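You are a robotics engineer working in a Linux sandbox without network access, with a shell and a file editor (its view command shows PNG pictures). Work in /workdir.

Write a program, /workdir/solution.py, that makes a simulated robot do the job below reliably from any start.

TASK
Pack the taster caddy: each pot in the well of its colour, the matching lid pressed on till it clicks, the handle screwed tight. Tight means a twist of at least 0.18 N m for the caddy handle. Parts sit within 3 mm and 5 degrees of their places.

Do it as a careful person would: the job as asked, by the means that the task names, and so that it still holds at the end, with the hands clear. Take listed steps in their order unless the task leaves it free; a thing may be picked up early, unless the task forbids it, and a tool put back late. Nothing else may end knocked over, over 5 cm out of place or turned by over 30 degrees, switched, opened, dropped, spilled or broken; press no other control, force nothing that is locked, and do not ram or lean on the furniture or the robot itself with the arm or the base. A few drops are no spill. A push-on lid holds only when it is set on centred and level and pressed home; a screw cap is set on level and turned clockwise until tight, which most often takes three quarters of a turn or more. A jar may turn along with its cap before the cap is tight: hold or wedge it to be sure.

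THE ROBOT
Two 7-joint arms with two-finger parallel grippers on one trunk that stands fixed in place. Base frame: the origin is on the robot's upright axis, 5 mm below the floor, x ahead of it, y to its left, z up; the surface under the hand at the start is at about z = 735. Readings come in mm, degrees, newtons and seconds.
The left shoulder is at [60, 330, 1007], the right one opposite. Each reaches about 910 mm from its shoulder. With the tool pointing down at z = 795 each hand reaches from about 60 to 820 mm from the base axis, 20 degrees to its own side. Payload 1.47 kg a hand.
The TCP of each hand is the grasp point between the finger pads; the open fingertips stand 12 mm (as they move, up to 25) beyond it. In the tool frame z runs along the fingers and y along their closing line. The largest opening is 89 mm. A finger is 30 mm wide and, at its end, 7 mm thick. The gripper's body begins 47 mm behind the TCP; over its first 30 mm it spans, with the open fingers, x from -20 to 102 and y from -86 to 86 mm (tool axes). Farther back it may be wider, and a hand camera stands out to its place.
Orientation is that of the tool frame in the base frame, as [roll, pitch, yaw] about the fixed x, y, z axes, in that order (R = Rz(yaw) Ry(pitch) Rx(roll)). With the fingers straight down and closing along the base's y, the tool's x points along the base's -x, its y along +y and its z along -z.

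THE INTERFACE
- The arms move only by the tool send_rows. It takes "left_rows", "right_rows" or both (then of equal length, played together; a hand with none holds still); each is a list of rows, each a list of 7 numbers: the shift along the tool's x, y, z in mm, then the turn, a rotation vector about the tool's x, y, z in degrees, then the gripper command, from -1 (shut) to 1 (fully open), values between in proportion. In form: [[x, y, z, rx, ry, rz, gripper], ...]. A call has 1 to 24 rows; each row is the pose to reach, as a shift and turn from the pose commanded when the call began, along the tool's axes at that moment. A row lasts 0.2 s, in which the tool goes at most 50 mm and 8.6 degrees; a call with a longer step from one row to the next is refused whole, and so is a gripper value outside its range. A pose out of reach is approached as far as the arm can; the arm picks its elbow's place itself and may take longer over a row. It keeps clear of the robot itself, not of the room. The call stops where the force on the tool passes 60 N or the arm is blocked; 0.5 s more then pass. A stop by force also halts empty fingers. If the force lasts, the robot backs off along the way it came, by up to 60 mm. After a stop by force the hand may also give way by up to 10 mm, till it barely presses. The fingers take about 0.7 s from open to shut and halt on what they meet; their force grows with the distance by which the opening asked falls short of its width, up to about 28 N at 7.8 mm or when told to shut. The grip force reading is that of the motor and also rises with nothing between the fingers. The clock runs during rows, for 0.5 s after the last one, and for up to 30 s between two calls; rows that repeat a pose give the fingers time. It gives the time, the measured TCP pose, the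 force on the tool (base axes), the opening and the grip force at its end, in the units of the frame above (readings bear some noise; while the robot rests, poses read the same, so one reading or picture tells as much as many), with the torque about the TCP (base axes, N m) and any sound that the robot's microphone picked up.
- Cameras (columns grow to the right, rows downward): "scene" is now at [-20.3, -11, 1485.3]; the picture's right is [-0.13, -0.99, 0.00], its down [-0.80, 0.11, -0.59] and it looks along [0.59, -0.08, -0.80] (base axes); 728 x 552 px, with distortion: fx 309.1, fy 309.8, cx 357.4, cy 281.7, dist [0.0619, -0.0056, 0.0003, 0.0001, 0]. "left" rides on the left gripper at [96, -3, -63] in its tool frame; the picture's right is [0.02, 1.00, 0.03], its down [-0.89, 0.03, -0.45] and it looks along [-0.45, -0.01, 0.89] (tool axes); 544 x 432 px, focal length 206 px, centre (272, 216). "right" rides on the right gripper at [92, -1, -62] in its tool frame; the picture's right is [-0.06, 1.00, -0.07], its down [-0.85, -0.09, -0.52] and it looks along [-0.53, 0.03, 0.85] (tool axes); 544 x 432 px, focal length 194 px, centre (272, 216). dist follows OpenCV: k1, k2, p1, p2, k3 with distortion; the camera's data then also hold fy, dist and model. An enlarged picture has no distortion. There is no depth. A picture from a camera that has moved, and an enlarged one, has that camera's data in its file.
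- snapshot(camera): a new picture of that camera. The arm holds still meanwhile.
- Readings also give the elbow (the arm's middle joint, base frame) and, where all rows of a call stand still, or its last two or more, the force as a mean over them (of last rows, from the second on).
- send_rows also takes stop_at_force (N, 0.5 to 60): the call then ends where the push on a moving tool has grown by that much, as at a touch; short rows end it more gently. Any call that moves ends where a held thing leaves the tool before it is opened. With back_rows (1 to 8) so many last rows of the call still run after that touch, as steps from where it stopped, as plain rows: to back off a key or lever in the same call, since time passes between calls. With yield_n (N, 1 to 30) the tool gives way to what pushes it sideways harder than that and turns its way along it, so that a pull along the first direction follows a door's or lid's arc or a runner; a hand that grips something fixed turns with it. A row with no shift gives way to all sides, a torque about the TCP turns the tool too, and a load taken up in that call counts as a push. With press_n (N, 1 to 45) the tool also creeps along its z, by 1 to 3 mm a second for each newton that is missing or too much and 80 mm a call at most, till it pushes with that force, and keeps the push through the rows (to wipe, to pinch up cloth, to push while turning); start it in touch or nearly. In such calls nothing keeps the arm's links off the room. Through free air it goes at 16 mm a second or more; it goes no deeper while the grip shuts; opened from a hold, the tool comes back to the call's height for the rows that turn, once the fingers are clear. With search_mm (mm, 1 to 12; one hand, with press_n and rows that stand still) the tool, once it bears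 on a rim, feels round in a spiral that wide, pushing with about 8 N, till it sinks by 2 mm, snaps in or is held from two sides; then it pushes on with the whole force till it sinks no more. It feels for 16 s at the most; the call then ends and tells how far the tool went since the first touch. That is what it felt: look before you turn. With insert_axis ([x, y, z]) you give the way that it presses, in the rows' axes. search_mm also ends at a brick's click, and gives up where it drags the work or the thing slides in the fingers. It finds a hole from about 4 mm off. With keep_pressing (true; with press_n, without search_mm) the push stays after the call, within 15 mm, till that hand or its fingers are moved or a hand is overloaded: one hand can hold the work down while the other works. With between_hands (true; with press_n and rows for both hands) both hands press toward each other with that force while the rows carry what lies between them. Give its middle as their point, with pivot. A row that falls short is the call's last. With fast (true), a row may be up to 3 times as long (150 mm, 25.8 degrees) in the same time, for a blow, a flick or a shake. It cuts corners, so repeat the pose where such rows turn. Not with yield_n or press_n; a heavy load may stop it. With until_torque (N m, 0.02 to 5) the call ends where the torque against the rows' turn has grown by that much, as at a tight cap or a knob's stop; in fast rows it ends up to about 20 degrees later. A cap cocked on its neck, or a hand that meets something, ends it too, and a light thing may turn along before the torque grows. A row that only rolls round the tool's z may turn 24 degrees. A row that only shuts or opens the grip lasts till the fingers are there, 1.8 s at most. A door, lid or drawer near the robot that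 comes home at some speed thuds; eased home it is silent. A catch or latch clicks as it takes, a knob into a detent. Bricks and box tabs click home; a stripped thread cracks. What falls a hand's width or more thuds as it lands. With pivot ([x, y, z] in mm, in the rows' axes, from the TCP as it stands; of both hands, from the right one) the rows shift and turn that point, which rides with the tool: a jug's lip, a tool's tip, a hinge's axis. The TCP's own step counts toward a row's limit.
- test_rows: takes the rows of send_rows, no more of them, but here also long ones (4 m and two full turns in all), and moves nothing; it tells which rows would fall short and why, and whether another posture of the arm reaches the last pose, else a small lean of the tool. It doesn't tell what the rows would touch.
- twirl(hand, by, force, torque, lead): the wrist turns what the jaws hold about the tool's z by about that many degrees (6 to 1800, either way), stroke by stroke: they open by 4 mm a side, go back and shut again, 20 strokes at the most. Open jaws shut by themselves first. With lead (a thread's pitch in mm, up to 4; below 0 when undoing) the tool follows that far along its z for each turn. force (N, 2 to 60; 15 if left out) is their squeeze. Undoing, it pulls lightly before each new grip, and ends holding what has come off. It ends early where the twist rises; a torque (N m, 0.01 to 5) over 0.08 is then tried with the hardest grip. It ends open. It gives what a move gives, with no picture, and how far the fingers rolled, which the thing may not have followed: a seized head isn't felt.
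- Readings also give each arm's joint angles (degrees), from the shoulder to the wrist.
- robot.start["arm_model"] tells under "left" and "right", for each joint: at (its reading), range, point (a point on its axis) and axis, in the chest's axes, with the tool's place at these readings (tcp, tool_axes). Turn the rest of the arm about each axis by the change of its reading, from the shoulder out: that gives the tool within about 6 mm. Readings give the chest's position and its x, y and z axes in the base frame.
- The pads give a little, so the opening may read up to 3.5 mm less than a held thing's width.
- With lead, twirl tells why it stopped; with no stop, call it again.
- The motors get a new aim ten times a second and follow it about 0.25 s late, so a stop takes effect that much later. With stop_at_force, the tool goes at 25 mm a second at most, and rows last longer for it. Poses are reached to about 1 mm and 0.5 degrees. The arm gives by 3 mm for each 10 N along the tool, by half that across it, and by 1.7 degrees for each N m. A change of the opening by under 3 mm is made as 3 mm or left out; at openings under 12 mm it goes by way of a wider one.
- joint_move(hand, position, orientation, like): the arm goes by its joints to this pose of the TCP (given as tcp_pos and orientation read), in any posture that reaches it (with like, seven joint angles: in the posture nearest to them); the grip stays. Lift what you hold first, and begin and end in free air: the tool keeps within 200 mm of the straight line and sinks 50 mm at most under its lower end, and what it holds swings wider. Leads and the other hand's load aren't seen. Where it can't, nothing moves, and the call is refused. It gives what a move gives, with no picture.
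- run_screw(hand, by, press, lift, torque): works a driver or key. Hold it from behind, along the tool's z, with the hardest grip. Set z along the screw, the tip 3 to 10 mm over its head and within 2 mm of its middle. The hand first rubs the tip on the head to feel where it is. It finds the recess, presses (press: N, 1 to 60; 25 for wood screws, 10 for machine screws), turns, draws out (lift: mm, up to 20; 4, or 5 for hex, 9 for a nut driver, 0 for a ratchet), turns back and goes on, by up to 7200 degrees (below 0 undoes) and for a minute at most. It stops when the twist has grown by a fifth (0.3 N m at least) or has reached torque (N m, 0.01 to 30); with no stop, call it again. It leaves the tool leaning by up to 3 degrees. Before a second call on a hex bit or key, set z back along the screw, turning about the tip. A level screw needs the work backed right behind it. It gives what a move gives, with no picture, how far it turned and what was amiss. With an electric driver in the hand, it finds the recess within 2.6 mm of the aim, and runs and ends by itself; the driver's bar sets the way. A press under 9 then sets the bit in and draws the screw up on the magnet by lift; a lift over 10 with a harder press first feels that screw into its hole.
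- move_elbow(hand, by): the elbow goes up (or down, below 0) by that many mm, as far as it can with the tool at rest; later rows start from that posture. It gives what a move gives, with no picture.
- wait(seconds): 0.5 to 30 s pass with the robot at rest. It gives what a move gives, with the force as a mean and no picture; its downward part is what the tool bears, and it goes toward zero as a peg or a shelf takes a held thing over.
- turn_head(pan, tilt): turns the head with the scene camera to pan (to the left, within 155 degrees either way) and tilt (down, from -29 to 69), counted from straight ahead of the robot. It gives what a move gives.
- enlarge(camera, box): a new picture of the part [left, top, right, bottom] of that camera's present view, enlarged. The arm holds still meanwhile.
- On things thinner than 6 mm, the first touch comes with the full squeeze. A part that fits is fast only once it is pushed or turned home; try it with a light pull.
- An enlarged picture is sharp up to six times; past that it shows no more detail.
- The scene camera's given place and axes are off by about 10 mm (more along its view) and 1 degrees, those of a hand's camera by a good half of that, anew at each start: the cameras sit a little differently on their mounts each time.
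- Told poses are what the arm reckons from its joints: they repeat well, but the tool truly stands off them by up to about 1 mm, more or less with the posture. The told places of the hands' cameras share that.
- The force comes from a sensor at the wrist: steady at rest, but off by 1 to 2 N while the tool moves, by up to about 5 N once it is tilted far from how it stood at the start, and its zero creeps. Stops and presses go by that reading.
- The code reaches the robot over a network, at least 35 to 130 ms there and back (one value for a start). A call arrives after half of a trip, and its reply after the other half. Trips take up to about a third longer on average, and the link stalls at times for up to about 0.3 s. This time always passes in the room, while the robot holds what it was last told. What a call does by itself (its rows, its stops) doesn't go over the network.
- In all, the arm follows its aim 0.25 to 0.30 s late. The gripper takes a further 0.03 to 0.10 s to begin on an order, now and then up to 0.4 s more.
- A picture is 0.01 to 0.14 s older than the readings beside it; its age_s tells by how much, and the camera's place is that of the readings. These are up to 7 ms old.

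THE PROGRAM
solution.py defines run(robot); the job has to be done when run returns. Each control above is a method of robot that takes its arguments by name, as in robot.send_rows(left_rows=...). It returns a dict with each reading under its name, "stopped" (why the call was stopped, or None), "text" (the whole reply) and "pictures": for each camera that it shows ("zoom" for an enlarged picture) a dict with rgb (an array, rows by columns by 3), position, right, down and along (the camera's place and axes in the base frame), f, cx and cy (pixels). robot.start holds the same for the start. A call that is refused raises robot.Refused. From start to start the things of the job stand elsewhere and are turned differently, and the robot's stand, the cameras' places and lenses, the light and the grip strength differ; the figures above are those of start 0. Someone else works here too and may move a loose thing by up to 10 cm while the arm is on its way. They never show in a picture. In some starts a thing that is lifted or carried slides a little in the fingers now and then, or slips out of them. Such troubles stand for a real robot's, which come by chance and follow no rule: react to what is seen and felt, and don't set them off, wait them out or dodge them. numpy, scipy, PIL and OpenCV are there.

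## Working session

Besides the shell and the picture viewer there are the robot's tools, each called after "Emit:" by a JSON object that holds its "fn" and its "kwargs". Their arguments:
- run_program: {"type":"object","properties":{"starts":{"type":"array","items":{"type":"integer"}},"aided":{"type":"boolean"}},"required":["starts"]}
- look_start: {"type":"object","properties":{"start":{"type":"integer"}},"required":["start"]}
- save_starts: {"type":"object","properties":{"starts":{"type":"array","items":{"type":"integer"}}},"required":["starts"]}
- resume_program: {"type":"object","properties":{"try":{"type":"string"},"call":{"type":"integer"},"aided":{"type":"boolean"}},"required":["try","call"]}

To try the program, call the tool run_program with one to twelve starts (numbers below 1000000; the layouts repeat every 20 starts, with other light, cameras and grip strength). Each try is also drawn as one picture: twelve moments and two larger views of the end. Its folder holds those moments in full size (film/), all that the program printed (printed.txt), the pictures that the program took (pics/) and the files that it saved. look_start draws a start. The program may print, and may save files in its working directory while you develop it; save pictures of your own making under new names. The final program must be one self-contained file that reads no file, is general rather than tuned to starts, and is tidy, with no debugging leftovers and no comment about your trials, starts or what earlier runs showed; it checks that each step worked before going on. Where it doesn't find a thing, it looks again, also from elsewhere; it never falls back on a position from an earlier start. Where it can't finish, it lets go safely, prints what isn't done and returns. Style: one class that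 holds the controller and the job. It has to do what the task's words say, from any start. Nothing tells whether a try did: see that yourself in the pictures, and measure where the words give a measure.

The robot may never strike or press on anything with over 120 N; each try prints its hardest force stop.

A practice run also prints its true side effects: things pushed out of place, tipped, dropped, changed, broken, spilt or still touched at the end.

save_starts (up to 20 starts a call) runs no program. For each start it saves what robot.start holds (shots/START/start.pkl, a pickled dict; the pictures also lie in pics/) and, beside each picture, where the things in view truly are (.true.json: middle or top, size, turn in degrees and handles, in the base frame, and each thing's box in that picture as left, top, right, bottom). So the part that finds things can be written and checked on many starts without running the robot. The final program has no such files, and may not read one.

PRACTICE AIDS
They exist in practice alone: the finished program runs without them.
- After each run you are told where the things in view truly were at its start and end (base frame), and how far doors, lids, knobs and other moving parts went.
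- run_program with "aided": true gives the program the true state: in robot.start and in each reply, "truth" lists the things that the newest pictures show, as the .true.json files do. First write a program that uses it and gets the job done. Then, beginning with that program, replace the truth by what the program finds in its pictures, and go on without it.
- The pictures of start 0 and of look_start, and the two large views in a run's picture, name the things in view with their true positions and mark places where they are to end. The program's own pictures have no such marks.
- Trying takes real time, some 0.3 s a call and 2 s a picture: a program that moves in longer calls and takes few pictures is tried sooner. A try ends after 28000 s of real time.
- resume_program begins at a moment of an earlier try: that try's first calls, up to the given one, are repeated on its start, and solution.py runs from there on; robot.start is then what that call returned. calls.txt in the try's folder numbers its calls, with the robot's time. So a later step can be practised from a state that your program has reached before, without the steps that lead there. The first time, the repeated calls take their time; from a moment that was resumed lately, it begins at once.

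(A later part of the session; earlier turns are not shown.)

View /workdir/tmp/m.png

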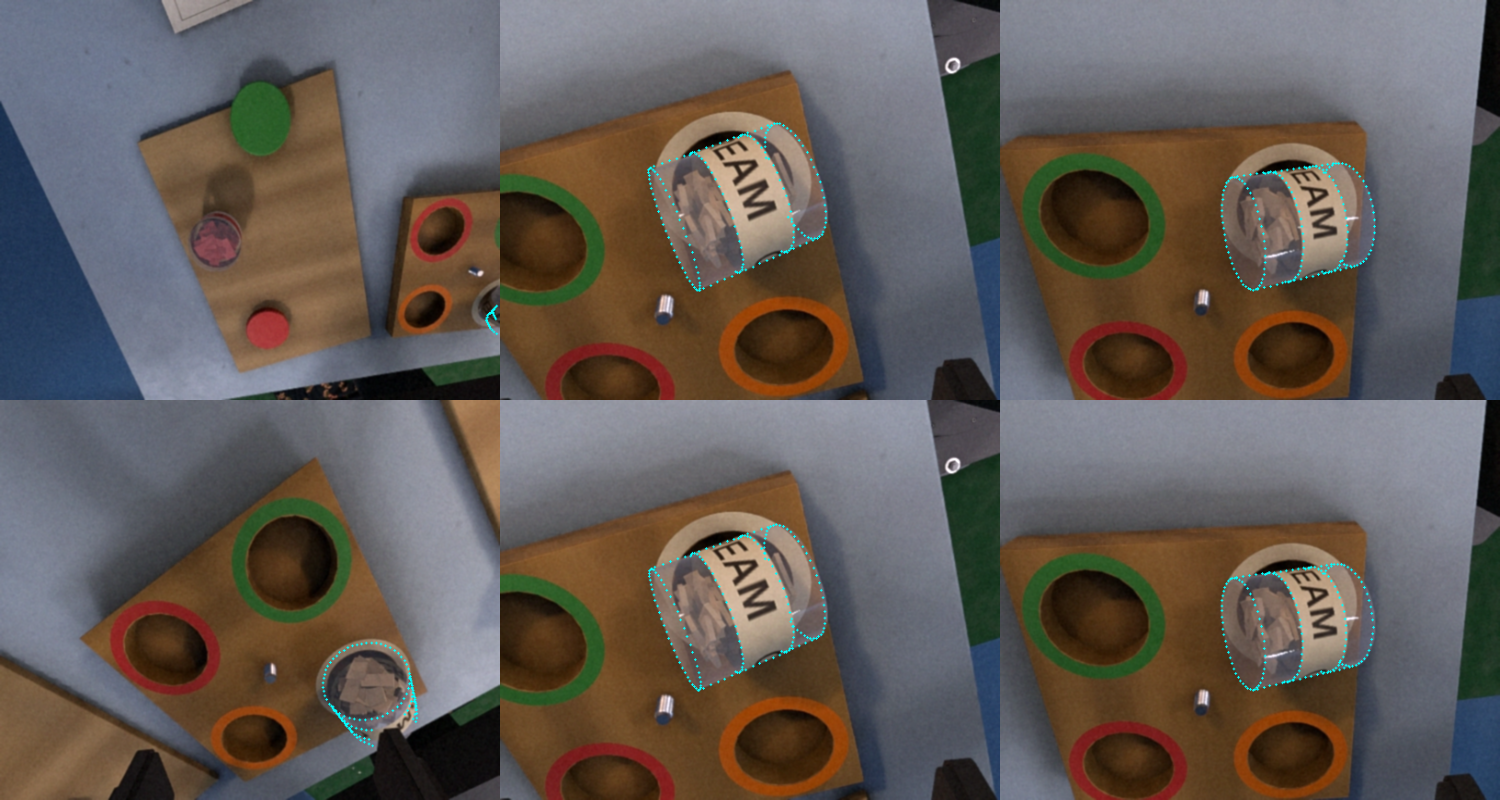

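```bash
cd /workdir && wc -l src/*.py debug.py build.py && cat src/00_head.py && cat build.py debug.py
```

```text
   67 src/00_head.py
   53 src/10_geom.py
  118 src/11_geom2.py
   80 src/12_arm.py
  142 src/20_vision.py
  236 src/21_find.py
   54 src/22_ground.py
   59 src/23_grips.py
  179 src/30_motion.py
  274 src/40_look.py
  165 src/50_plan.py
  236 src/60_job.py
   54 src/collect.py
   66 debug.py
    5 build.py
 1788 total
"""Pack the taster caddy: pots into their wells, lids clicked on, the handle screwed tight.

Things are found by matching the outlines of their shapes to the edges in the pictures.
The caddy's rings give the size of the kit and serve to calibrate the cameras.
Units are mm, degrees, newtons and newton metres; places are in the base frame.
"""
from collections import Counter
from contextlib import suppress
from itertools import permutations, product
from types import SimpleNamespace

import cv2
import numpy as np
from scipy import ndimage
from scipy.spatial.transform import Rotation

AHEAD, LEFT, UP = np.eye(3)
SIDE = {"left": 1, "right": -1}
COLOURS = {"green": (-0.5, 0.7), "red": (1.0, 0.05), "orange": (0.6, 0.85), "cream": (0.1, 0.2)}

# The robot.
SHOULDER = {hand: np.array([60.0, 330.0 * side, 1007.0]) for hand, side in SIDE.items()}
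UPPER_ARM, FOREARM, WRIST_OFFSET, HAND_LENGTH = 297.7, 351.2, 76.0, 247.0
UPPER_ARM_KINK, FOREARM_KINK = 10.2, 12.8
FULL_OPENING, SHUT_OPENING = 89.0, 14.0
WORK_X, WORK_Y, ROUGH_LEVEL = (200, 1100), (-760, 760), 735.0
SAFE_HEIGHT, ARM_SPREAD = 88.0, 0.1
HAND_CAMERA_DOUBT, SCENE_CAMERA_DOUBT = (5, 5, 12, 0.6, 0.6, 0.6), (15, 15, 15, 1, 1, 1)

# The kit at its nominal size. A round part is given along its axis, from its middle: the circles
# that show as edges (height, radius), its sides as pairs of those, and the cylinders (from, to,
# radius) that hide what lies behind them and that fill it. score is how well its outline usually
# matches, seat the height of its middle over the caddy's top, and step the angle between the
# attitudes that a search tries. Its axis is tilted as in usual, lying or, after a fall, fallen.
SHAPES = {
    "pot": dict(half=28.0, radius=25.0, score=0.58, seat=12.0, step=12,
                usual=[0], lying=90, fallen=[0, 25, 55, 75, 90],
                circles=[(-26.2, 25.05), (-8.9, 25.15), (12.6, 25.25), (27, 25.05)],
                sides=[((-26, 25.1), (26, 25.1))], opaque=[(-25, 12, 24.5)], solid=[(-28, 28, 25)]),
    "lid": dict(half=6.0, radius=28.3, score=0.8, seat=37.0, step=12,
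                usual=[0], lying=90, fallen=[0, 25, 50, 70, 90],
                circles=[(-5.4, 28.25), (4.9, 28.2)],
                sides=[((-5, 28.3), (4, 28.3))], opaque=[(-5.4, 4.9, 28.2)], solid=[(-6, 6, 28.3)]),
    "handle": dict(half=53.0, radius=17.0, score=0.58, seat=53.0, step=8,
                   usual=[0, 88.7], lying=88.7, fallen=[0, 45, 70, 88.7, 107, 132],
                   circles=[(-53, 14.9), (-45.6, 14.9), (33, 16.9), (46.9, 16.9), (52.9, 13)],
                   sides=[((-53, 15), (-46, 15)), ((-44, 9.8), (24, 8.6)), ((25, 9), (33, 17)),
                          ((33, 17), (47, 17)), ((47, 17), (53, 13))],
                   opaque=[(-53, -45.6, 14.9), (-45, 53, 8.6), (29, 52.5, 13), (33, 46.9, 16.9)],
                   solid=[(-53, -44, 15), (-44, 28, 10), (28, 53, 17)]),
}
CADDY_HALF, CADDY_HEIGHT, WELL_PITCH, WELL_DEPTH = 85.0, 26.0, 48.0, 16.0
POT_SQUEEZE = 2.6  # A pot may be thin-walled, and would crack in the full grip.
STUD_HEIGHT, STUD_RADIUS, THREAD_LENGTH, THREAD_PITCH = 14.0, 4.0, 4.2, 1.5
RING_INNER, RING_OUTER = 26.0, 34.0
CORNERS = np.array([[1.0, 1, 0], [-1, 1, 0], [-1, -1, 0], [1, -1, 0]])
BOARD_THICKNESS = 8.0
LEAFLET_HALF, LEAFLET_HEIGHT, LEAFLET_LEAN = 210.0, 270.0, 20.0
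LEAST_OUTLINE, CADDY_SCORE = 110.0, 0.5
TRACE_RATING, LEAST_RATING, SURE_RATING = 0.22, 0.5, 0.72
INSPECTION_STANCES = ((-130, 220, 30), (-10, 220, 30), (110, 220, 30))
CALIBRATION_STANCES = ((-150, 230, 15, -25), (-80, 300, 25), (-70, 200, 12, -20, -15), (-10, 220, 8, 20, 10))
SEARCH_STANCES = ((60, 250, 0), (0, 0, 0), (-100, 250, -100), (0, 420, -60))
LID_PUSHES = (13, 21, 29, 36, 41, 45)
TIGHT, FIRM = 0.22, 0.32
MOST_STEPS, MOST_REPEATS = 45, 5

import sys
from dev import source
d=open('debug.py').read() if 'dbg' in sys.argv else ''
if 'drop' in sys.argv: d=d.replace('DROPS=0','DROPS=9')
open('solution.py','w').write(source()+d)


# ---- development hooks
import time, pickle, traceback
np.set_printoptions(suppress=True, precision=1, linewidth=220)
class Spy:
    def __init__(s, r): s.r=r; s.start=r.start; s.Refused=r.Refused; s.n=0; s.truth={}; s.log={}
    def __getattr__(s, k):
        def f(**a):
            try: o=getattr(s.r,k)(**a)
            except s.r.Refused as e: print('   REFUSED',k,e); raise
            finally: s.n+=1
            if k in('enlarge','snapshot'): s.truth.update({t['name']:t for t in o.get('truth',[])})
            ex=[l for l in o['text'].splitlines() if l.startswith('heard') or 'out of reach' in l]
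            h=a.get('hand') or ('left' if 'left_rows' in a else 'right')
            if o.get('stopped') or ex or 'press_n' in a or k=='twirl': print(f"     [{s.n}] {k} {({x:v for x,v in a.items() if 'rows' not in x and x not in('insert_axis','position','orientation','like')})} p{o[h+'_tcp_pos']} F{o[h+'_wrist_force']} T{o[h+'_ft_torque']} w{o[h+'_width']} q7 {o[h+'_joint angles'][6]}",(o.get('stopped') or '')[:60],ex or '',o.get('fingers rolled',''))
            return o
        return f
def tname(c): return {'pot':f'{c.colour} cracker pot','lid':f'{c.colour} pot lid','handle':'caddy handle','caddy':'taster caddy'}[c.kind]
def show(s,c):
    t=s.robot.truth.get(tname(c))
    return f"{name_of(c)} {c.place} tilt {angle(c.axes[:,2],UP):.1f} sc {c.score:.2f} r {getattr(c,'rating',0):.2f}"+(f" ERR {c.place-t['centre']-(6*c.scale*UP if c.kind=='caddy' else 0)} T{t['tilt']}" if t else '')
def slim(v): return moved(v,rgb=None,tone=None,fields={})
def hook(name,after):
    f=getattr(CaddyPacker,name)
    def g(s,*a,**k):
        s._before=s.held; o=f(s,*a,**k); m=after(s,o,*a)
        if m: print(f"[{s.robot.n}] t{s.state['t']:.0f} {name}:",m)
        return o
    setattr(CaddyPacker,name,g)
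def keep(s,o,*a):
    s.robot.log.update(mounts={h:slim(v) for h,v in s.mounts.items()},scene=s.scene and slim(s.scene))
    s.robot.log[s.robot.n]=dict(view=slim(o),truth=dict(s.robot.truth),**{k:(v.copy() if hasattr(v,'copy') else v) for k,v in vars(s).items() if k not in('robot','mounts','scene','state','truth','_last','_before')},state={k:v for k,v in s.state.items() if k not in('pictures','truth')},view_screens=None)
def keep2(s,o,*a): s.robot.log[s.robot.n]['view']=slim(o)
hook('enlarged',keep); hook('look',keep2)
hook('calibrate',lambda s,o,h:f"{h} {show(s,s.caddy)} s {s.caddy.scale:.3f}/{s.robot.truth.get('taster caddy',{'size':[0]})['size'][0]/170:.3f} {s.camera_error[h]}")
hook('touch_caddy',lambda s,o,h:f"{o:.1f} seen {s.caddy.place[2]:.1f}")
hook('touch_top',lambda s,o,h,p:f"{name_of(p)} {o:.1f}")
hook('tighten',lambda s,o,h:f"{o:.2f}")
hook('search',lambda s,o,v,c,sp:f"{c} "+' '.join((show(s,s.parts[n]) if s.parts[n].rating<0.8 and s.parts[n].rating!=SURE_RATING else '.') if n in s.parts else 'NO '+n for n in map(name_of,kit(1)) if n not in s.packed))
hook('inspect',lambda s,o,g:f"{o} guess {g.place} r {g.rating:.2f} -> "+(show(s,s.parts[name_of(g)]) if o else show(s,g)))
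hook('recognise',lambda s,o,h,p,v,hf:f"{len(v)} "+(show(s,o) if o else 'NONE '+name_of(p)))
hook('check_hold',lambda s,o,v:show(s,s.parts[name_of(s.held)])+f" d {s.held.place-s._before.place} {turn_vector(s.held.axes@s._before.axes.T)}")
hook('follow_caddy',lambda s,o,*a:f"{o} "+show(s,s.caddy)+f" yaw {bearing(s.caddy.axes[:,0]):.1f}")
hook('pick_up',lambda s,p,*a:f"{p.name} {p.hand} tilt {turn_vector(pointing_down(0).T@p.grip.axes)[1]:.0f} h {p.grip.height:.1f} open {p.grip.opening:.0f} merit {p.merit:.1f} margin {p.margin:.1f} ease {p.pick.ease:.0f},{p.place.ease:.0f} w {s.state[p.hand+'_width']}/{p.grip.width:.1f}")
DROPS=0
_rng=np.random.default_rng(); _dropped=[]; _send=CaddyPacker.send
def send(s,hand,poses,**k):
    if s.held and not k and len(poses)>5 and np.linalg.norm((poses[-1][0]-poses[0][0])[:2])>60 and len(_dropped)<DROPS and name_of(s.held) not in _dropped and _rng.random()<0.6:
        n=int(_rng.integers(1,len(poses))); _dropped.append(name_of(s.held)); here,axes=s.pose(hand); op=s.held.grip.width+5
        rows=[[*((p-here)@axes).tolist(),*turn_vector(axes.T@r).tolist(),float(2*(op if i>=n else s.opening[hand])/FULL_OPENING-1)] for i,(p,r) in enumerate((poses+[poses[-1]]*4)[:n+4])][:24]
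        s.note(s.robot.send_rows(**{hand+'_rows':rows})); s.opening[hand]=op
        print(f"[{s.robot.n}] DROP {name_of(s.held)} row {n}/{len(poses)} at {from_frame(s.held,poses[n]).place} caddy {s.caddy.place}")
        s.lose_hold()
    return _send(s,hand,poses,**k)
CaddyPacker.send=send
hook('draw_in',lambda s,o,sh:f"{sh}")
_print=print
def print(*a,**k):
    with open('log.txt','a') as f: _print(*a,file=f)
    if not str(a[0]).lstrip().startswith('['): _print(*a)
def run(robot):
    r=Spy(robot); t=time.process_time()
    try: CaddyPacker(r).run()
    except Exception: print(traceback.format_exc())
    pickle.dump(r.log,open('log.pkl','wb')); print('cpu',round(time.process_time()-t))
```

```bash
cd /workdir && cat src/60_job.py
```

```text
    # ------------------------------------------------------------------ the job

    def is_seated(self, part):
        """Whether a part is in its seat, fastened or not."""
        off = part.place - self.seat(part).place
        return np.linalg.norm(off[:2]) < 4 and abs(off[2]) < 7 and angle(part.axes[:, 2], UP) < 6

    def lower_into(self, plan, depth, proud=0.0):
        """Set the held part into its seat. It has to sink by a depth past the first touch, and then stands proud."""
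        hand = plan.hand
        for attempt in range(3):
            pose = raised(self.line_up(plan, proud + depth + 6), proud)
            self.tare = np.array(self.state[hand + "_wrist_force"])
            self.feel(hand, raised(pose, -5), step=1.2)
            if self.pose(hand)[0][2] > pose[0][2] + depth / 2 and attempt:
                self.send(hand, [self.pose(hand)] * 6, press_n=8, search_mm=4, insert_axis=(-pose[1][2]).tolist())
            if self.pose(hand)[0][2] < pose[0][2] + depth / 2:
                self.press(hand, 8)
                return
            self.move(hand, raised(self.pose(hand), 15), step=5, within=4)
        raise RuntimeError(f"the {plan.name} doesn't go into its seat")

    def pack_pot(self, plan):
        """Put a pot into its well, and see that it stands there."""
        plan = self.pick_up(plan)
        hand, pot = plan.hand, plan.pick.part
        if self.is_seated(pot):
            return self.release()
        self.lower_into(plan, WELL_DEPTH * pot.scale)
        self.release()
        self.rise(hand)
        view = self.look(hand, [self.seat(pot), self.caddy], 8)
        self.follow_caddy([view], list(self.parts.values()))
        found = self.recognise(hand, self.seat(pot), [view], 6)
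        if not found or not self.is_seated(found):
            self.fallen[plan.name] = self.seat(pot).place
            raise RuntimeError(f"the {plan.name} doesn't stand in its well")

    def touch_top(self, hand, part):
        """Set the fingertips on a part in its seat. Gives by how much it stands too high."""
        seated = self.seat(part)
        pose = self.poise(hand, seated.place + SHAPES[part.kind]["half"] * part.scale * UP, 16)
        if not self.feel(hand, raised(pose, -5), step=1.5):
            raise RuntimeError(f"the {name_of(part)} isn't felt in its seat")
        return self.pose(hand)[0][2] - pose[0][2]

    def pack_lid(self, plan):
        """Set a lid on its pot, and press it on with the fingertips, no harder than it needs."""
        plan = self.pick_up(plan)
        hand, pose = plan.hand, self.line_up(plan, 15)
        self.sounds, self.tare = [], np.array(self.state[hand + "_wrist_force"])
        if not self.feel(hand, raised(pose, -7), step=1.0):
            pot = name_of(moved(plan.pick.part, kind="pot"))
            self.packed.discard(pot)
            self.fallen[pot] = pose[0]
            raise RuntimeError(f"the {plan.name} met no pot")
        self.press(hand, 7)
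        self.release()
        self.fallen[plan.name] = pose[0]
        if self.touch_top(hand, plan.place.part) > 5:
            self.press(hand, 10)
        for force in LID_PUSHES:
            self.press(hand, force)
            if self.clicked():
                break
        self.unload(hand)
        self.rise(hand)
        if self.clicked():
            self.silent.discard(plan.name)
        elif plan.name not in self.silent:
            self.silent.add(plan.name)
            raise RuntimeError(f"the {plan.name} didn't click")

    def clicked(self):
        return any("snap" in sound or "click" in sound for sound in self.sounds)

    def pack_handle(self, plan):
        """Set the handle on its stud, unless it is there already, and screw it tight."""
        plan = self.pick_up(plan)
        hand, handle = plan.hand, plan.pick.part
        if not self.is_seated(handle):
            self.lower_into(plan, (STUD_HEIGHT - THREAD_LENGTH) * handle.scale, THREAD_LENGTH * handle.scale)
        self.unload(hand)
        self.held, self.parts["handle"] = None, self.seat(handle)
        self.fallen["handle"] = self.caddy.place
        for _ in range(5):
            if self.note(self.robot.twirl(hand=hand, by=720, force=25, lead=THREAD_PITCH, torque=0.12))["stopped"]:
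                break
        self.opening[hand] = self.state[hand + "_width"]
        twist = self.tighten(hand)
        self.unload(hand)
        self.set_opening(hand, plan.grip.opening)
        high = self.touch_top(hand, handle)
        self.rise(hand)
        if twist < TIGHT or high > 2.8:
            raise RuntimeError("the handle didn't come tight")

    def tighten(self, hand):
        """Turn the handle on by degrees, pressing down so that the caddy stays. Gives the twist reached."""
        idle = self.note(self.robot.wait(seconds=0.5))[hand + "_ft_torque"][2]
        self.set_opening(hand, 0)
        self.press(hand, 12)
        twists = [0]
        while twists[-1] < FIRM and len(twists) < 32:
            place, axes = self.pose(hand)
            place += 0.12 * across(self.state[hand + "_wrist_force"] - self.tare, UP)
            self.send(hand, [(place, axes @ turn(UP, 0.6 * k)) for k in (1, 2, 2)], press_n=12)
            twists.append(self.state[hand + "_ft_torque"][2] - idle)
        return max(twists)

    def stand_up(self, part):
        """Put a part down upright where it can be packed from; or, as a first step, lay it where that can be done."""
        goals = [goal for goal in self.free_places(part, lying=False) if self.plan(goal, [self.seat(part)])]
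        plan = self.plan(part, goals)
        if not is_upright(part) and (not plan or plan.margin < 2 or plan.pick.ease < 8):
            plan = plan if plan and name_of(part) in self.laid else self.plan_to_lay(part) or plan
        self.shift(part, plan)

    def plan_to_lay(self, part):
        """A plan for laying a part where it is easily stood up."""
        goals = self.free_places(part, lying=True)
        eases = [max((min(stance.ease, 40) + min(stance.margin, 8) for hand in SIDE for grip in grips_for(goal, True)[::2]
                      for stance in self.stances(hand, goal, grip, 80)), default=-50) for goal in goals]
        for lack in (12, 25, 40):
            plan = self.plan(part, [goal for goal, ease in zip(goals, eases) if ease > max(max(eases) - lack, 4)])
            if plan:
                return plan

    def shift(self, part, plan):
        """Take a part to a free place."""
        if not plan:
            raise RuntimeError(f"the {name_of(part)} is out of reach")
        plan = self.pick_up(plan)
        self.set_down(plan.place.part, plan.place.pose)
        self.laid = {plan.name} if is_lying(plan.place.part) else set()

    def caddy_shift(self):
        """The least slide, clear of boards and loose parts, that has the handle's seat well within reach."""
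        caddy, handle = self.caddy, self.seat(kit(self.caddy.scale)[-1])
        above = holding(handle, grips_for(handle, True)[0])[0] + 66 * UP
        rim = outline(moved(caddy, place=np.r_[caddy.place[:2], self.level + 10]), None, 12)[0]
        loose = [part for name, part in self.parts.items() if name not in self.packed]

        def gap(shift):
            points = np.vstack([rim + k * shift for k in (0.3, 0.6, 1)])
            return min([4, -inside_boards(self.boards, points).max()] + [distance_to(p, points).min() for p in loose])

        def merit(shift):
            ease = max(posture(hand, above + shift, pointing_down(180))[1] for hand in SIDE)
            length = np.linalg.norm(shift)
            return min(ease, 12) - length / 4 - 8 * (length > 0) - 4 * (length > 42) + 5 * gap(shift)

        return max(grid(130, 70, 7)[:19].reshape(-1, 3), key=merit) if merit(0 * UP) < 24 else 0 * UP

    def draw_in(self, shift):
        """Slide the caddy over the table by its stud."""
        plan = self.plan(self.caddy, [self.caddy])
        if not plan:
            raise RuntimeError("the caddy is out of reach")
        hand, before = plan.hand, self.caddy.place
        self.bring(hand, self.hover(plan))
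        self.see_caddy(hand, self.look(hand, [self.caddy], 8))
        plan = self.plan(self.caddy, [self.caddy], [hand])
        if not plan or np.linalg.norm(self.caddy.place - before) > 8:
            raise RuntimeError("the caddy has moved")
        place, axes = self.close_on(plan)
        self.feel(hand, (place + shift, axes), force=15, step=3)
        self.set_opening(hand, plan.grip.opening)
        self.caddy = moved(self.caddy, place=self.caddy.place + across(self.pose(hand)[0] - place, UP))
        self.rise(hand)
        self.set_opening(hand, FULL_OPENING)
        self.see_caddy(hand, self.look(hand, [self.caddy], 20))

    def next_step(self):
        """Pack the easiest of the parts whose turn it is (pots, then lids, then the handle), or make that possible."""
        due = [part for part in kit(self.caddy.scale) if name_of(part) not in self.packed]
        parts = [self.parts[name_of(part)] for part in due if part.kind == due[0].kind and name_of(part) in self.parts]
        if not parts:
            raise RuntimeError(f"the {name_of(due[0])} can't be found")
        shift = self.caddy_shift()
        if shift.any():
            return self.draw_in(shift)
        parts = [part for part in parts if distance_to(self.caddy, part.place * [1, 1, 0] + self.level * UP) < 0] or parts
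        plans = [self.plan(part, [self.seat(part)]) for part in parts if is_upright(part)]
        plan = max(filter(None, plans), default=None, key=lambda plan: plan.merit + (
            plan.place.part.place - self.caddy.place) @ unit(self.caddy.place - plan.pick.part.place) / 20)
        if not plan:
            return self.stand_up(parts[0])
        handle = self.parts.get("handle")
        if handle and plan.name != "handle" and distance_to(handle, hull(plan.pick.part)).min() < 8:
            clearing = self.plan_to_lay(handle)
            if clearing:
                return self.shift(handle, clearing)
        {"pot": self.pack_pot, "lid": self.pack_lid, "handle": self.pack_handle}[due[0].kind](plan)
        self.parts[plan.name] = self.seat(plan.pick.part)
        self.packed.add(plan.name)
        self.fallen.pop(plan.name, None)

    def let_go(self):
        """Put down what a hand still holds: at a free place, or failing that where it is."""
        if self.held:
            part = from_frame(self.held, self.pose(self.held.hand))
            self.fallen[name_of(part)] = part.place
            for goal in self.free_places(part, lying=not is_upright(part)):
                with suppress(RuntimeError):
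                    if self.held:
                        self.set_down(goal, self.aim(goal))
        if self.held:
            self.feel(self.held.hand, raised(self.pose(self.held.hand), -100), step=4)
            self.release()

    def run(self):
        names = [name_of(part) for part in kit(1)]
        troubles, surveyed = Counter(), False
        for _ in range(MOST_STEPS):
            if len(self.packed) == len(names) or MOST_REPEATS in troubles.values():
                break
            try:
                if not surveyed:
                    self.let_go()
                    self.survey(None if "scene" in self.camera_error else self.get_bearings())
                    surveyed = True
                self.next_step()
            except (RuntimeError, self.robot.Refused) as trouble:
                print(f"Looking again: {trouble}.")
                troubles[str(trouble)] += 1
                surveyed = False
        for finish in (self.let_go, lambda: self.park(SIDE)):
            with suppress(RuntimeError, self.robot.Refused):
                finish()
        left = [name for name in names if name not in self.packed - self.silent]
        print("Not done: " + ", ".join(left) + "." if left else "The caddy is packed.")


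def run(robot):
    CaddyPacker(robot).run()
```

```bash
cd /workdir && cat src/50_plan.py
```

```text
    # ------------------------------------------------------------------ picking and placing

    def stances(self, hand, part, grip, lift):
        """The ways to have a grip round a part, best first, each with its merit and its margin."""
        options = []
        for spun in spins(part, grip):
            pose = holding(spun, grip)
            joints, ease = posture(hand, *pose)
            if ease > 0:
                ease = min(ease, posture(hand, *raised(pose, lift))[1] + 3)
                options += [SimpleNamespace(part=spun, pose=pose, roll=joints[6], ease=ease)] * bool(ease > 0)
        if not options:
            return []
        balls = np.vstack([hand_balls(grip.opening), hand_balls(grip.width)])
        things, ground = (gap.reshape(-1, 3).min(1) for gap in self.gaps(
            [raised(option.pose, by) for option in options for by in (0, 15, 35)], balls, name_of(part)))
        for option, gap, height in zip(options, things, ground):
            option.margin = min(gap - 1, 3 * height)
            option.merit = min(gap, 8) + min(gap, 20) / 6 + min(option.ease, 25) / 8 + 8 * min(option.margin, 0)
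        return sorted(options, key=lambda option: -option.merit)

    def plan(self, part, goals, hands=SIDE):
        """The best hand, grip and stances for taking a part to one of some goals, or None."""
        plans, name = [], name_of(part)
        for hand, grip in product(hands, grips_for(part, all(map(is_upright, goals)))):
            if plans and 29 - grip.cost < max(plan.merit for plan in plans):
                continue
            picks = self.stances(hand, part, grip, 80)
            places = [stance for goal in goals if picks for stance in self.stances(hand, goal, grip, 60)]
            roll = self.state[hand + "_joint angles"][6]
            for pick, place in product(picks, places):
                effort = (abs(pick.roll - place.roll) / 90 + np.linalg.norm(place.part.place - part.place) / 120
                          + (1.5 if hand in self.parked else abs(pick.roll - roll) / 150))
                plans.append(SimpleNamespace(name=name, hand=hand, grip=grip, pick=pick, place=place, goals=goals,
                                             merit=pick.merit + place.merit - grip.cost - effort,
                                             margin=min(pick.margin, place.margin)))
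        return max(plans, key=lambda plan: plan.merit, default=None)

    def measure(self, plan, views, half):
        """Measure a plan's part and its near neighbours in close views, and plan anew."""
        part = self.recognise(plan.hand, self.parts[plan.name], views, half)
        if not part:
            self.fallen[plan.name] = plan.pick.part.place
            raise RuntimeError(f"the {plan.name} isn't where it was seen")
        for other in self.beside(part):
            if name_of(other) not in self.packed and distance_to(other, hull(part)).min() < 30:
                self.recognise(plan.hand, other, views[:1], 9)
        plan = self.plan(part, plan.goals, [plan.hand])
        if not plan or plan.margin < -4:
            raise RuntimeError(f"the fingers can't get at the {name_of(part)}")
        return plan

    def hover(self, plan):
        """The pose from which the hand comes down round a part."""
        place, axes = plan.pick.pose
        top = max(self.level + SAFE_HEIGHT, hull(plan.pick.part)[:, 2].max() + 24)
        way = across(UP, axes[:, 1])
        return place + way * (top - lowest(plan.pick.pose, hand_balls(plan.grip.opening))) / way[2], axes

    def pick_up(self, plan):
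        """Look at a part from two sides and grip it. Gives the plan as it was carried out."""
        hand, roll = plan.hand, plan.pick.roll
        views = [self.look_from(hand, plan.pick.part, 55, roll - 65 * np.sign(roll + 0.1), 200)]
        plan = self.measure(plan, views, 30)
        self.bring(hand, self.hover(plan))
        self.set_opening(hand, plan.grip.opening)
        views.append(self.look(hand, [plan.pick.part], 20))
        plan = self.measure(plan, views, 9)
        part = in_frame(plan.pick.part, self.close_on(plan))
        self.held = moved(part, place=part.place * [1, 0, 1], hand=hand, grip=plan.grip)
        return plan

    def close_on(self, plan):
        """Come down round a thing and grip it. Gives the tool's pose before the fingers shut."""
        hand, grip, pose = plan.hand, plan.grip, plan.pick.pose
        self.opening[hand] = grip.opening
        self.move(hand, self.hover(plan), within=1.5)
        self.tare = np.array(self.state[hand + "_wrist_force"])
        for _ in range(2):
            touched = self.feel(hand, pose, force=4.5, step=5)
            if touched or np.linalg.norm(self.pose(hand)[0] - pose[0]) < 0.8:
                break
        reached = self.pose(hand)
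        if np.linalg.norm(reached[0] - pose[0]) > 3:
            raise RuntimeError(f"the fingers met something on their way to the {plan.name}")
        if abs(self.set_opening(hand, grip.shut) - grip.width) > 4:
            self.set_opening(hand, grip.opening)
            raise RuntimeError(f"the fingers didn't close on the {plan.name}")
        return reached

    def aim(self, goal):
        """The tool's pose, near its present turn, that has the part at a goal, as it is held now."""
        held, axes = self.held, self.pose(self.held.hand)[1]
        stances = self.stances(held.hand, goal, moved(held.grip, axes=held.axes.T, anchor=held.place, height=0), 25)
        if not stances or stances[0].margin < -4:
            raise RuntimeError(f"the {name_of(held)} has slid too far in the fingers")
        return max(stances, key=lambda stance: stance.merit - np.linalg.norm(turn_vector(axes.T @ stance.pose[1])) / 8).pose

    def line_up(self, plan, above):
        """Bring the held part over its seat, by looking at it and at the caddy in the same picture."""
        hand = plan.hand
        self.carry(raised(plan.place.pose, above + 12))
        for _ in range(4):
            part = from_frame(self.held, self.pose(hand))
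            view = self.look(hand, [part, self.caddy], 8)
            self.check_hold(view)
            self.see_caddy(hand, view)
            pose, here = raised(self.aim(self.seat(part)), above), self.pose(hand)
            off = pose[0] - here[0]
            if np.linalg.norm(off[:2]) > 8 or np.linalg.norm(turn_vector(here[1].T @ pose[1])) > 8:
                self.carry(raised(pose, 12))
                continue
            self.move(hand, pose, step=10, within=0.6)
            if -off[2] < 20:
                return raised(pose, -above)
        raise RuntimeError(f"the {plan.name} doesn't stay over its seat")

    def release(self):
        """Take the load off the held part and open the fingers."""
        held, hand = self.held, self.held.hand
        self.parts[name_of(held)] = from_frame(held, self.pose(hand))
        self.unload(hand)
        self.held = None
        if is_lying(self.parts[name_of(held)]):
            self.set_opening(hand, held.grip.width + 4)
            self.note(self.robot.wait(seconds=2))
        self.set_opening(hand, held.grip.opening)

    def unload(self, hand):
        """Ease off a downward push, till the hand barely presses."""
        for _ in range(4):
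            push = self.state[hand + "_wrist_force"][2] - self.tare[2]
            if push < 4:
                break
            self.send(hand, [raised(self.pose(hand), 0.3 * (push - 2))])

    def set_down(self, goal, pose):
        """Put the held part down at a goal, with the tool in about the given pose."""
        hand = self.held.hand
        self.carry(raised(pose, 20))
        self.check_hold(self.look(hand, [from_frame(self.held, self.pose(hand))], 15))
        self.tare = np.array(self.state[hand + "_wrist_force"])
        pose = self.aim(goal)
        if np.linalg.norm(turn_vector(self.pose(hand)[1].T @ pose[1])) > 8:
            self.carry(raised(pose, 20))
        self.move(hand, raised(pose, max(self.pose(hand)[0][2] - pose[0][2], 15)))
        if self.feel(hand, raised(pose, 8), force=4.5, step=5) or not self.feel(hand, raised(pose, -12), step=1):
            raise RuntimeError(f"there is no room to put down the {name_of(goal)}")
        self.release()
        self.rise(hand)

    def free_places(self, part, lying):
        """A few ways for a part to stand or lie on a board, well away from its edges and from other things."""
        spots = (grid(260, 440, 20) + [*self.caddy.place[:2], self.level + 20]).reshape(-1, 3)
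        room = np.minimum(self.room(spots, name_of(part)), inside_boards(self.boards, spots) + 10)
        reach = np.min([np.linalg.norm(spots - shoulder, axis=1) for shoulder in SHOULDER.values()], axis=0)
        merit = room.clip(None, 100) - np.abs(reach - 560) / 8 - np.linalg.norm(spots - part.place, axis=1) / 20
        chosen = []
        for k in np.argsort(-merit):
            if room[k] > (66 if lying else 40) and all(np.linalg.norm(spots[k] - spot) > 70 for spot in chosen):
                chosen.append(spots[k])
        rest = resting(part, self.level + BOARD_THICKNESS, SHAPES[part.kind]["lying"] if lying else 0)
        return [moved(rest, place=np.r_[spot[:2], rest.place[2]], axes=turn(UP, yaw) @ rest.axes)
                for spot in chosen[:5] for yaw in (range(0, 360, 20) if lying else [0])]
```

```bash
cd /workdir && cat src/40_look.py
```

```text
    # ------------------------------------------------------------------ looking

    def enlarged(self, camera, view, points):
        """An enlarged picture of the part of a camera's view that holds some points."""
        pixels = project(view, points)
        low = np.clip(pixels.min(0), 0, view.size - 60)
        box = np.r_[low, np.clip(pixels.max(0), low + 60, view.size)].astype(int).tolist()
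        view = picture_view(self.robot.enlarge(camera=camera, box=box)["pictures"]["zoom"])
        return corrected(view, self.camera_error.get(camera, np.zeros(6)))

    def look(self, hand, things, margin):
        """A hand camera's view of some things, taken once the arm has come to rest."""
        self.note(self.robot.wait(seconds=0.5))
        (place, axes), mount = self.pose(hand), self.mounts[hand]
        points = np.vstack([hull(item) + margin * shift for item in things for shift in (AHEAD, -AHEAD, LEFT, -LEFT)])
        view = self.enlarged(hand, moved(mount, eye=place + axes @ mount.eye, axes=axes @ mount.axes), points)
        width = self.state[hand + "_width"]
        view.screens = [(place + axes @ [x, side * (width / 2 + 7), finger_length(width) - 39], axes[:, 2], 40, 9)
                        for x in (-9, 9) for side in (-1, 1)]
        return view

    def look_from(self, hand, item, margin, roll, distance=220, forward=28, aside=0, lean=0):
        """Go to where a hand's camera has a thing at a distance and in a direction, and look at it.

        roll is the wrist's last joint, roughly; lean tips the hand sideways."""
        outward, side = bearing(item.place - SHOULDER[hand]), SIDE[hand]
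        sight = turn(AHEAD, aside) @ turn(LEFT, -forward) @ UP
        balls, choices = hand_balls(self.opening[hand]), []
        for out, more in product(range(-10, 60, 5), (0, 20, -20, 45, -45, 90, -90)):
            axes = leaning(outward, out) @ leaning(outward + 90 * side, lean) @ pointing_down(
                outward + 180 + side * (roll + more))
            pose = item.place - axes @ (self.mounts[hand].eye + distance * sight), axes
            pose = raised(pose, max(self.level + SAFE_HEIGHT - lowest(pose, balls), 0))
            lack = min(posture(hand, *pose)[1] - 6, self.gaps([pose], balls)[0][0] - 24, 0)
            choices.append((10 * lack - abs(out) - abs(more) / 2, pose))
        self.bring(hand, max(choices, key=lambda choice: choice[0])[1])
        return self.look(hand, [item], margin)

    def overview(self):
        """Enlarged pictures of the whole work from the head, with the arms out of sight."""
        self.park(SIDE)
        if not self.scene:
            self.note(self.robot.turn_head(pan=0, tilt=52))
            self.scene = picture_view(self.robot.snapshot(camera="scene")["pictures"]["scene"])
        return [self.enlarged("scene", self.scene, [650, y, self.level] + CORNERS * [420, 260, 0])
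                for y in (370, -370, 0)]

    def calibrate(self, hand):
        """Measure the caddy and the error of a hand's camera on each other. The first hand to
        do it also finds the size of the kit, and the height of the work by touch."""
        first = not self.camera_error
        views = [self.look_from(hand, self.caddy, 45 if first else 12, -150, 230, 15, 25)]
        caddy = self.caddy
        if first:
            guesses = [moved(caddy, scale=caddy.scale * size) for size in np.arange(0.88, 1.14, 0.04)]
            seen = best_first([fit(guess, views, (8, 5, 3, 2), (30, 30, 0, 2, 2, 5, 10))
                               for guess in peaks(guesses, views, (66, 66), 6, 5)])[0]
            caddy = moved(caddy, place=seen.place, scale=(seen.scale + caddy.scale) / 2)
        views += [self.look_from(hand, caddy, 20 if first else 12, *stance) for stance in CALIBRATION_STANCES]
        freedom = np.array((30, 30, 10, 0, 0, 10, 4) if first else (1, 1, 0.3, 0, 0, 0.2, 0))
        caddy = calibrate_on(caddy, views, freedom)
        self.check_fit(caddy, views)
        if first:
            self.caddy, self.level = caddy, caddy.place[2] - CADDY_HEIGHT * caddy.scale
            caddy = moved(caddy, place=np.r_[caddy.place[:2], self.touch_caddy(hand)])
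            caddy = calibrate_on(caddy, views, freedom * [1, 1, 0.02, 0, 0, 1, 0.5])
            self.check_fit(caddy, views)
            self.caddy, self.level = caddy, caddy.place[2] - CADDY_HEIGHT * caddy.scale
        self.camera_error[hand] = caddy.camera_error
        self.wells, self.palette[hand] = read_rings(caddy, [corrected(view, caddy.camera_error) for view in views])

    def check_fit(self, caddy, views):
        if min(match(caddy, [corrected(view, caddy.camera_error)], others=())[0] for view in views) < 0.55:
            raise RuntimeError("the caddy isn't in the same place in all views")

    def touch_caddy(self, hand):
        """The height of the caddy's top, felt with the fingertips between two wells."""
        caddy = self.caddy
        spots = [caddy.place + caddy.scale * caddy.axes @ heading(yaw) * 66 for yaw in range(0, 360, 90)]
        pose = self.poise(hand, min(spots, key=lambda spot: np.linalg.norm(spot - SHOULDER[hand])), 12)
        touched = self.feel(hand, raised(pose, -11), force=2.5, step=1.0)
        height = lowest(self.pose(hand), hand_balls(self.state[hand + "_width"]))
        self.rise(hand)
        self.set_opening(hand, FULL_OPENING)
        if not touched or abs(height - caddy.place[2]) > 8:
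            raise RuntimeError("the caddy's top wasn't felt where it was seen")
        return height

    def poise(self, hand, spot, above):
        """Hold the shut fingertips above a spot. Gives the pose in which they would touch it."""
        balls, choices = hand_balls(SHUT_OPENING), []
        for tilt, yaw in product((0, 10, -10, 20, -20, 30, 40), range(0, 360, 15)):
            axes = pointing_down(yaw) @ turn(LEFT, tilt)
            pose = spot - axes @ [-15 * np.sign(tilt), 0, finger_length(SHUT_OPENING)], axes
            joints, ease = posture(hand, *raised(pose, 30))
            gap = self.gaps([raised(pose, 12)], balls)[0][0]
            roll = abs(joints[6] - self.state[hand + "_joint angles"][6])
            choices.append((3 * min(ease, 10) + 5 * min(gap, 10) - abs(tilt) - roll / 30, pose))
        pose = max(choices, key=lambda choice: choice[0])[1]
        self.rise(hand)
        self.set_opening(hand, SHUT_OPENING)
        self.bring(hand, raised(pose, max(self.level + SAFE_HEIGHT - spot[2], 24)))
        self.move(hand, raised(pose, above), step=12, within=1.5)
        return pose

    def get_bearings(self):
        """Find the caddy and the leaflet, and calibrate all three cameras on the caddy."""
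        self.camera_error, self.level = {}, ROUGH_LEVEL
        plan = plan_view(self.overview(), self.level)
        caddy = find_caddy([plan], self.level)
        if caddy.score < 0.55:
            raise RuntimeError("the caddy isn't in sight")
        self.caddy = caddy
        self.see_leaflet(plan)
        for hand in sorted(SIDE, key=lambda hand: np.linalg.norm(caddy.place - SHOULDER[hand])):
            self.calibrate(hand)
        views = self.overview()
        seen, eye = find_caddy([plan_view(views, self.level)], self.level), views[0].eye
        shift = self.caddy.place - eye - (seen.place - eye) * self.caddy.scale / seen.scale
        error = np.r_[shift @ views[0].axes, 0, 0, 0]
        fitted = fit(self.caddy, [corrected(view, error) for view in views], (6, 4, 2, 1.5),
                     (0,) * 7 + SCENE_CAMERA_DOUBT)
        if fitted.score < 0.55 or angle(seen.place - eye, caddy.place - eye) > 0.3:
            raise RuntimeError("the caddy has moved")
        self.camera_error["scene"] = error + fitted.camera_error
        views = [corrected(view, self.camera_error["scene"]) for view in views]
        self.palette["scene"] = read_rings(self.caddy, views)[1]
        return views

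    def see_leaflet(self, plan):
        leaflet = find_leaflet(plan, self.level, self.caddy)
        self.leaflet = leaflet if leaflet.score > 0.06 else self.leaflet

    def seat(self, part):
        """A part as it is to end."""
        corner = self.wells.get(part.colour, np.zeros(3))
        local = WELL_PITCH * corner + SHAPES[part.kind]["seat"] * UP
        return moved(part, place=self.caddy.place + self.caddy.scale * self.caddy.axes @ local, axes=np.eye(3))

    def follow_caddy(self, views, others):
        """Find the caddy anew in some views, and with it what is packed. Tells whether it was seen."""
        caddy = relocate_caddy(self.caddy, views, 8, others)
        if caddy.score < CADDY_SCORE:
            caddy = relocate_caddy(self.caddy, views, 130, [self.parts[name_of(self.held)]] if self.held else (), 42)
            if caddy.score < CADDY_SCORE - 0.03 * min(len(self.packed), 4):
                return False
        self.caddy = caddy
        self.parts.update({name: self.seat(self.parts[name]) for name in self.packed})
        return True

    def see_caddy(self, hand, view):
        """Follow the caddy in a hand's view, or else in a wider one."""
        others = list(self.parts.values())
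        if not self.follow_caddy([view], others) and not self.follow_caddy([self.look(hand, [self.caddy], 130)], others):
            raise RuntimeError("the caddy isn't where it was")

    def survey(self, views=None):
        """Find all loose parts from the head, and with the hands' cameras where that leaves a doubt."""
        plan = plan_view(views or self.overview(), self.level)
        self.follow_caddy([plan], [self.parts[name] for name in self.packed])
        self.see_leaflet(plan)
        before = self.parts
        self.parts, self.inspected = {name: before[name] for name in self.packed}, []
        self.search(plan, "scene", (grid(400, 600, 200)[1:] + 480 * AHEAD).reshape(-1, 3))
        self.boards = find_boards(plan, self.level, self.caddy, self.parts.values(), self.palette["scene"])
        for (ahead, aside, roll), hand in product(SEARCH_STANCES, SIDE):
            if self.doubtful():
                spot = np.r_[self.caddy.place[:2] + [ahead, aside * SIDE[hand]], self.level]
                view = self.look_from(hand, moved(self.caddy, place=spot), 130, roll, 340, 15)
                self.search(view, hand, spot + 100 * CORNERS)
        for name in set(map(name_of, self.doubtful())) - set(self.parts):
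            self.fallen.setdefault(name, before.get(name, self.caddy).place)

    def doubtful(self):
        """The parts that are still to be found for certain."""
        return [part for part in kit(self.caddy.scale) if name_of(part) not in self.packed and (
            name_of(part) in self.fallen or getattr(self.parts.get(name_of(part)), "rating", 0) < SURE_RATING)]

    def certain(self):
        return [part for name, part in self.parts.items() if name not in map(name_of, self.doubtful())]

    def could_rest(self, guess, aloft=False):
        """Whether a part could rest like this: before the leaflet, and over the caddy or else beside it."""
        foot = np.r_[guess.place[:2], self.level]
        before = not self.leaflet or distance_to_leaflet(self.leaflet, foot) > 0
        return before and (distance_to(self.caddy, foot) < 15 if aloft else distance_to(self.caddy, foot) > 3)

    def search(self, view, camera, spots):
        """Look for the doubtful parts in a view, round some spots."""
        wanted, known, found = self.doubtful(), self.certain(), []
        for kind in sorted({part.kind for part in wanted}):
            alike = [part for part in wanted if part.kind == kind]
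            for tilt in SHAPES[kind]["usual"]:
                guesses = list(filter(self.could_rest, rough_places(alike[0], self.level + 6, tilt, view, spots)))
                found += [item for part in alike for item in sightings(part, guesses, 7, view, self.palette[camera], known)]
        for item in surest_first(found):
            name = name_of(item)
            if item.rating > LEAST_RATING and not any(name == name_of(other) or clashes(item, other, view) for other in known):
                known.append(item)
                self.parts[name] = surest_first([item, self.parts.get(name, item)])[0]
        for part in wanted:
            if name_of(part) in self.fallen:
                any(map(self.inspect, self.traces(part, view, camera, spots)))

    def traces(self, part, view, camera, spots):
        """Yields the likeliest few places of a fallen part in a view, however it may have come to rest."""
        caddy, known, name = self.caddy, self.certain(), name_of(part)
        found = [self.parts.pop(name)] if name in self.parts else []
        yield from [item for item in found if item.rating > SURE_RATING]
        bare = unexplained(view, [caddy, *known])
        for tilt in SHAPES[part.kind]["fallen"]:
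            low = rough_places(part, self.level + 5, tilt, bare, spots)
            high = [guess for up in (-8, 10, 40)
                    for guess in rough_places(part, caddy.place[2] + up * caddy.scale, tilt, bare, [caddy.place])]
            for guesses in (filter(self.could_rest, low), [guess for guess in high if self.could_rest(guess, True)]):
                found += sightings(part, guesses, 3, bare, self.palette[camera], known)
        found.append(rated(refit(self.seat(part), [view], known, 1), [view], self.palette[camera], known))
        found = [moved(item, rating=item.rating - np.linalg.norm(item.place - self.fallen[name]) / 1000) for item in found]
        yield from spread_out([item for item in surest_first(found) if item.rating > TRACE_RATING], 40, 2)

    def inspect(self, guess):
        """Look from three sides at a place where a fallen part may be. Tells whether it is there."""
        name, others = name_of(guess), self.certain()
        if any(name_of(other) == name and np.linalg.norm(other.place - guess.place) < 20 for other in self.inspected):
            return False
        self.inspected.append(guess)
        self.parts[name] = guess
        hand = min(SIDE, key=lambda hand: np.linalg.norm(guess.place - SHOULDER[hand]))
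        views = [self.look_from(hand, guess, 45, *stance) for stance in INSPECTION_STANCES]
        del self.parts[name]
        found = fallen_part(guess, views, self.palette[hand], others, self.caddy)
        if found.rating > LEAST_RATING:
            self.parts[name] = moved(found, rating=SURE_RATING)
            del self.fallen[name]
        return name in self.parts

    def beside(self, part):
        return [other for name, other in self.parts.items() if name != name_of(part)]

    def recognise(self, hand, part, views, half):
        """Measure a part in close views. Gives None unless the latest view shows it."""
        others = self.beside(part)
        found = pin_down(part, views, half, others)[0]
        if views[1:]:
            found = oriented(found, views, others)
        elif found.kind != "handle" and found.axes[:, 2] @ part.axes[:, 2] < 0:
            found = turned_over(found)
        latest = moved(found, score=match(found, views[-1:], others=others)[0])
        found = moved(found, rating=rated(latest, views, self.palette[hand], others).rating)
        if found.rating < LEAST_RATING - 0.1 * (not is_upright(found)):
            return None
        if angle(found.axes[:, 2], UP) < 3.5:
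            found.axes = np.eye(3)
        self.parts[name_of(part)] = found
        return found

    def check_hold(self, view):
        """Measure how the held part sits in the fingers now."""
        held, pose = self.held, self.pose(self.held.hand)
        guesses = [from_frame(moved(held, axes=turn(LEFT, tilt) @ held.axes, place=held.grip.anchor + turn(LEFT, tilt)
                                    @ (held.place - held.grip.anchor)), pose) for tilt in range(-18, 19, 3)]
        shifts = grid(14, 14, 2).reshape(-1, 3) @ pose[1].T[[0, 2, 1]]
        for guess in guesses:
            scores = match(guess, [view], shifts, 1.0, ())
            guess.place, guess.score = guess.place + shifts[scores.argmax()], scores.max()
        expected = from_frame(held, pose)
        stayed = fit(expected, [view], (2, 1.5, 1, 1), (1, 1, 0.15, 0.1, 0.1, 0))
        slid = best_first([fit(guess, [view], (3, 2, 1.2, 1), (8, 1, 8, 1, 10, 0))
                           for guess in [expected] + best_first(guesses)[:4]])[0]
        found = slid if slid.score > stayed.score + 0.1 else stayed
        if held.kind == "pot" and self.state[held.hand + "_grasp_force"] < 5 and found.score < 0.3:
            self.lose_hold()
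        self.held, self.parts[name_of(held)] = in_frame(found, pose), found
```

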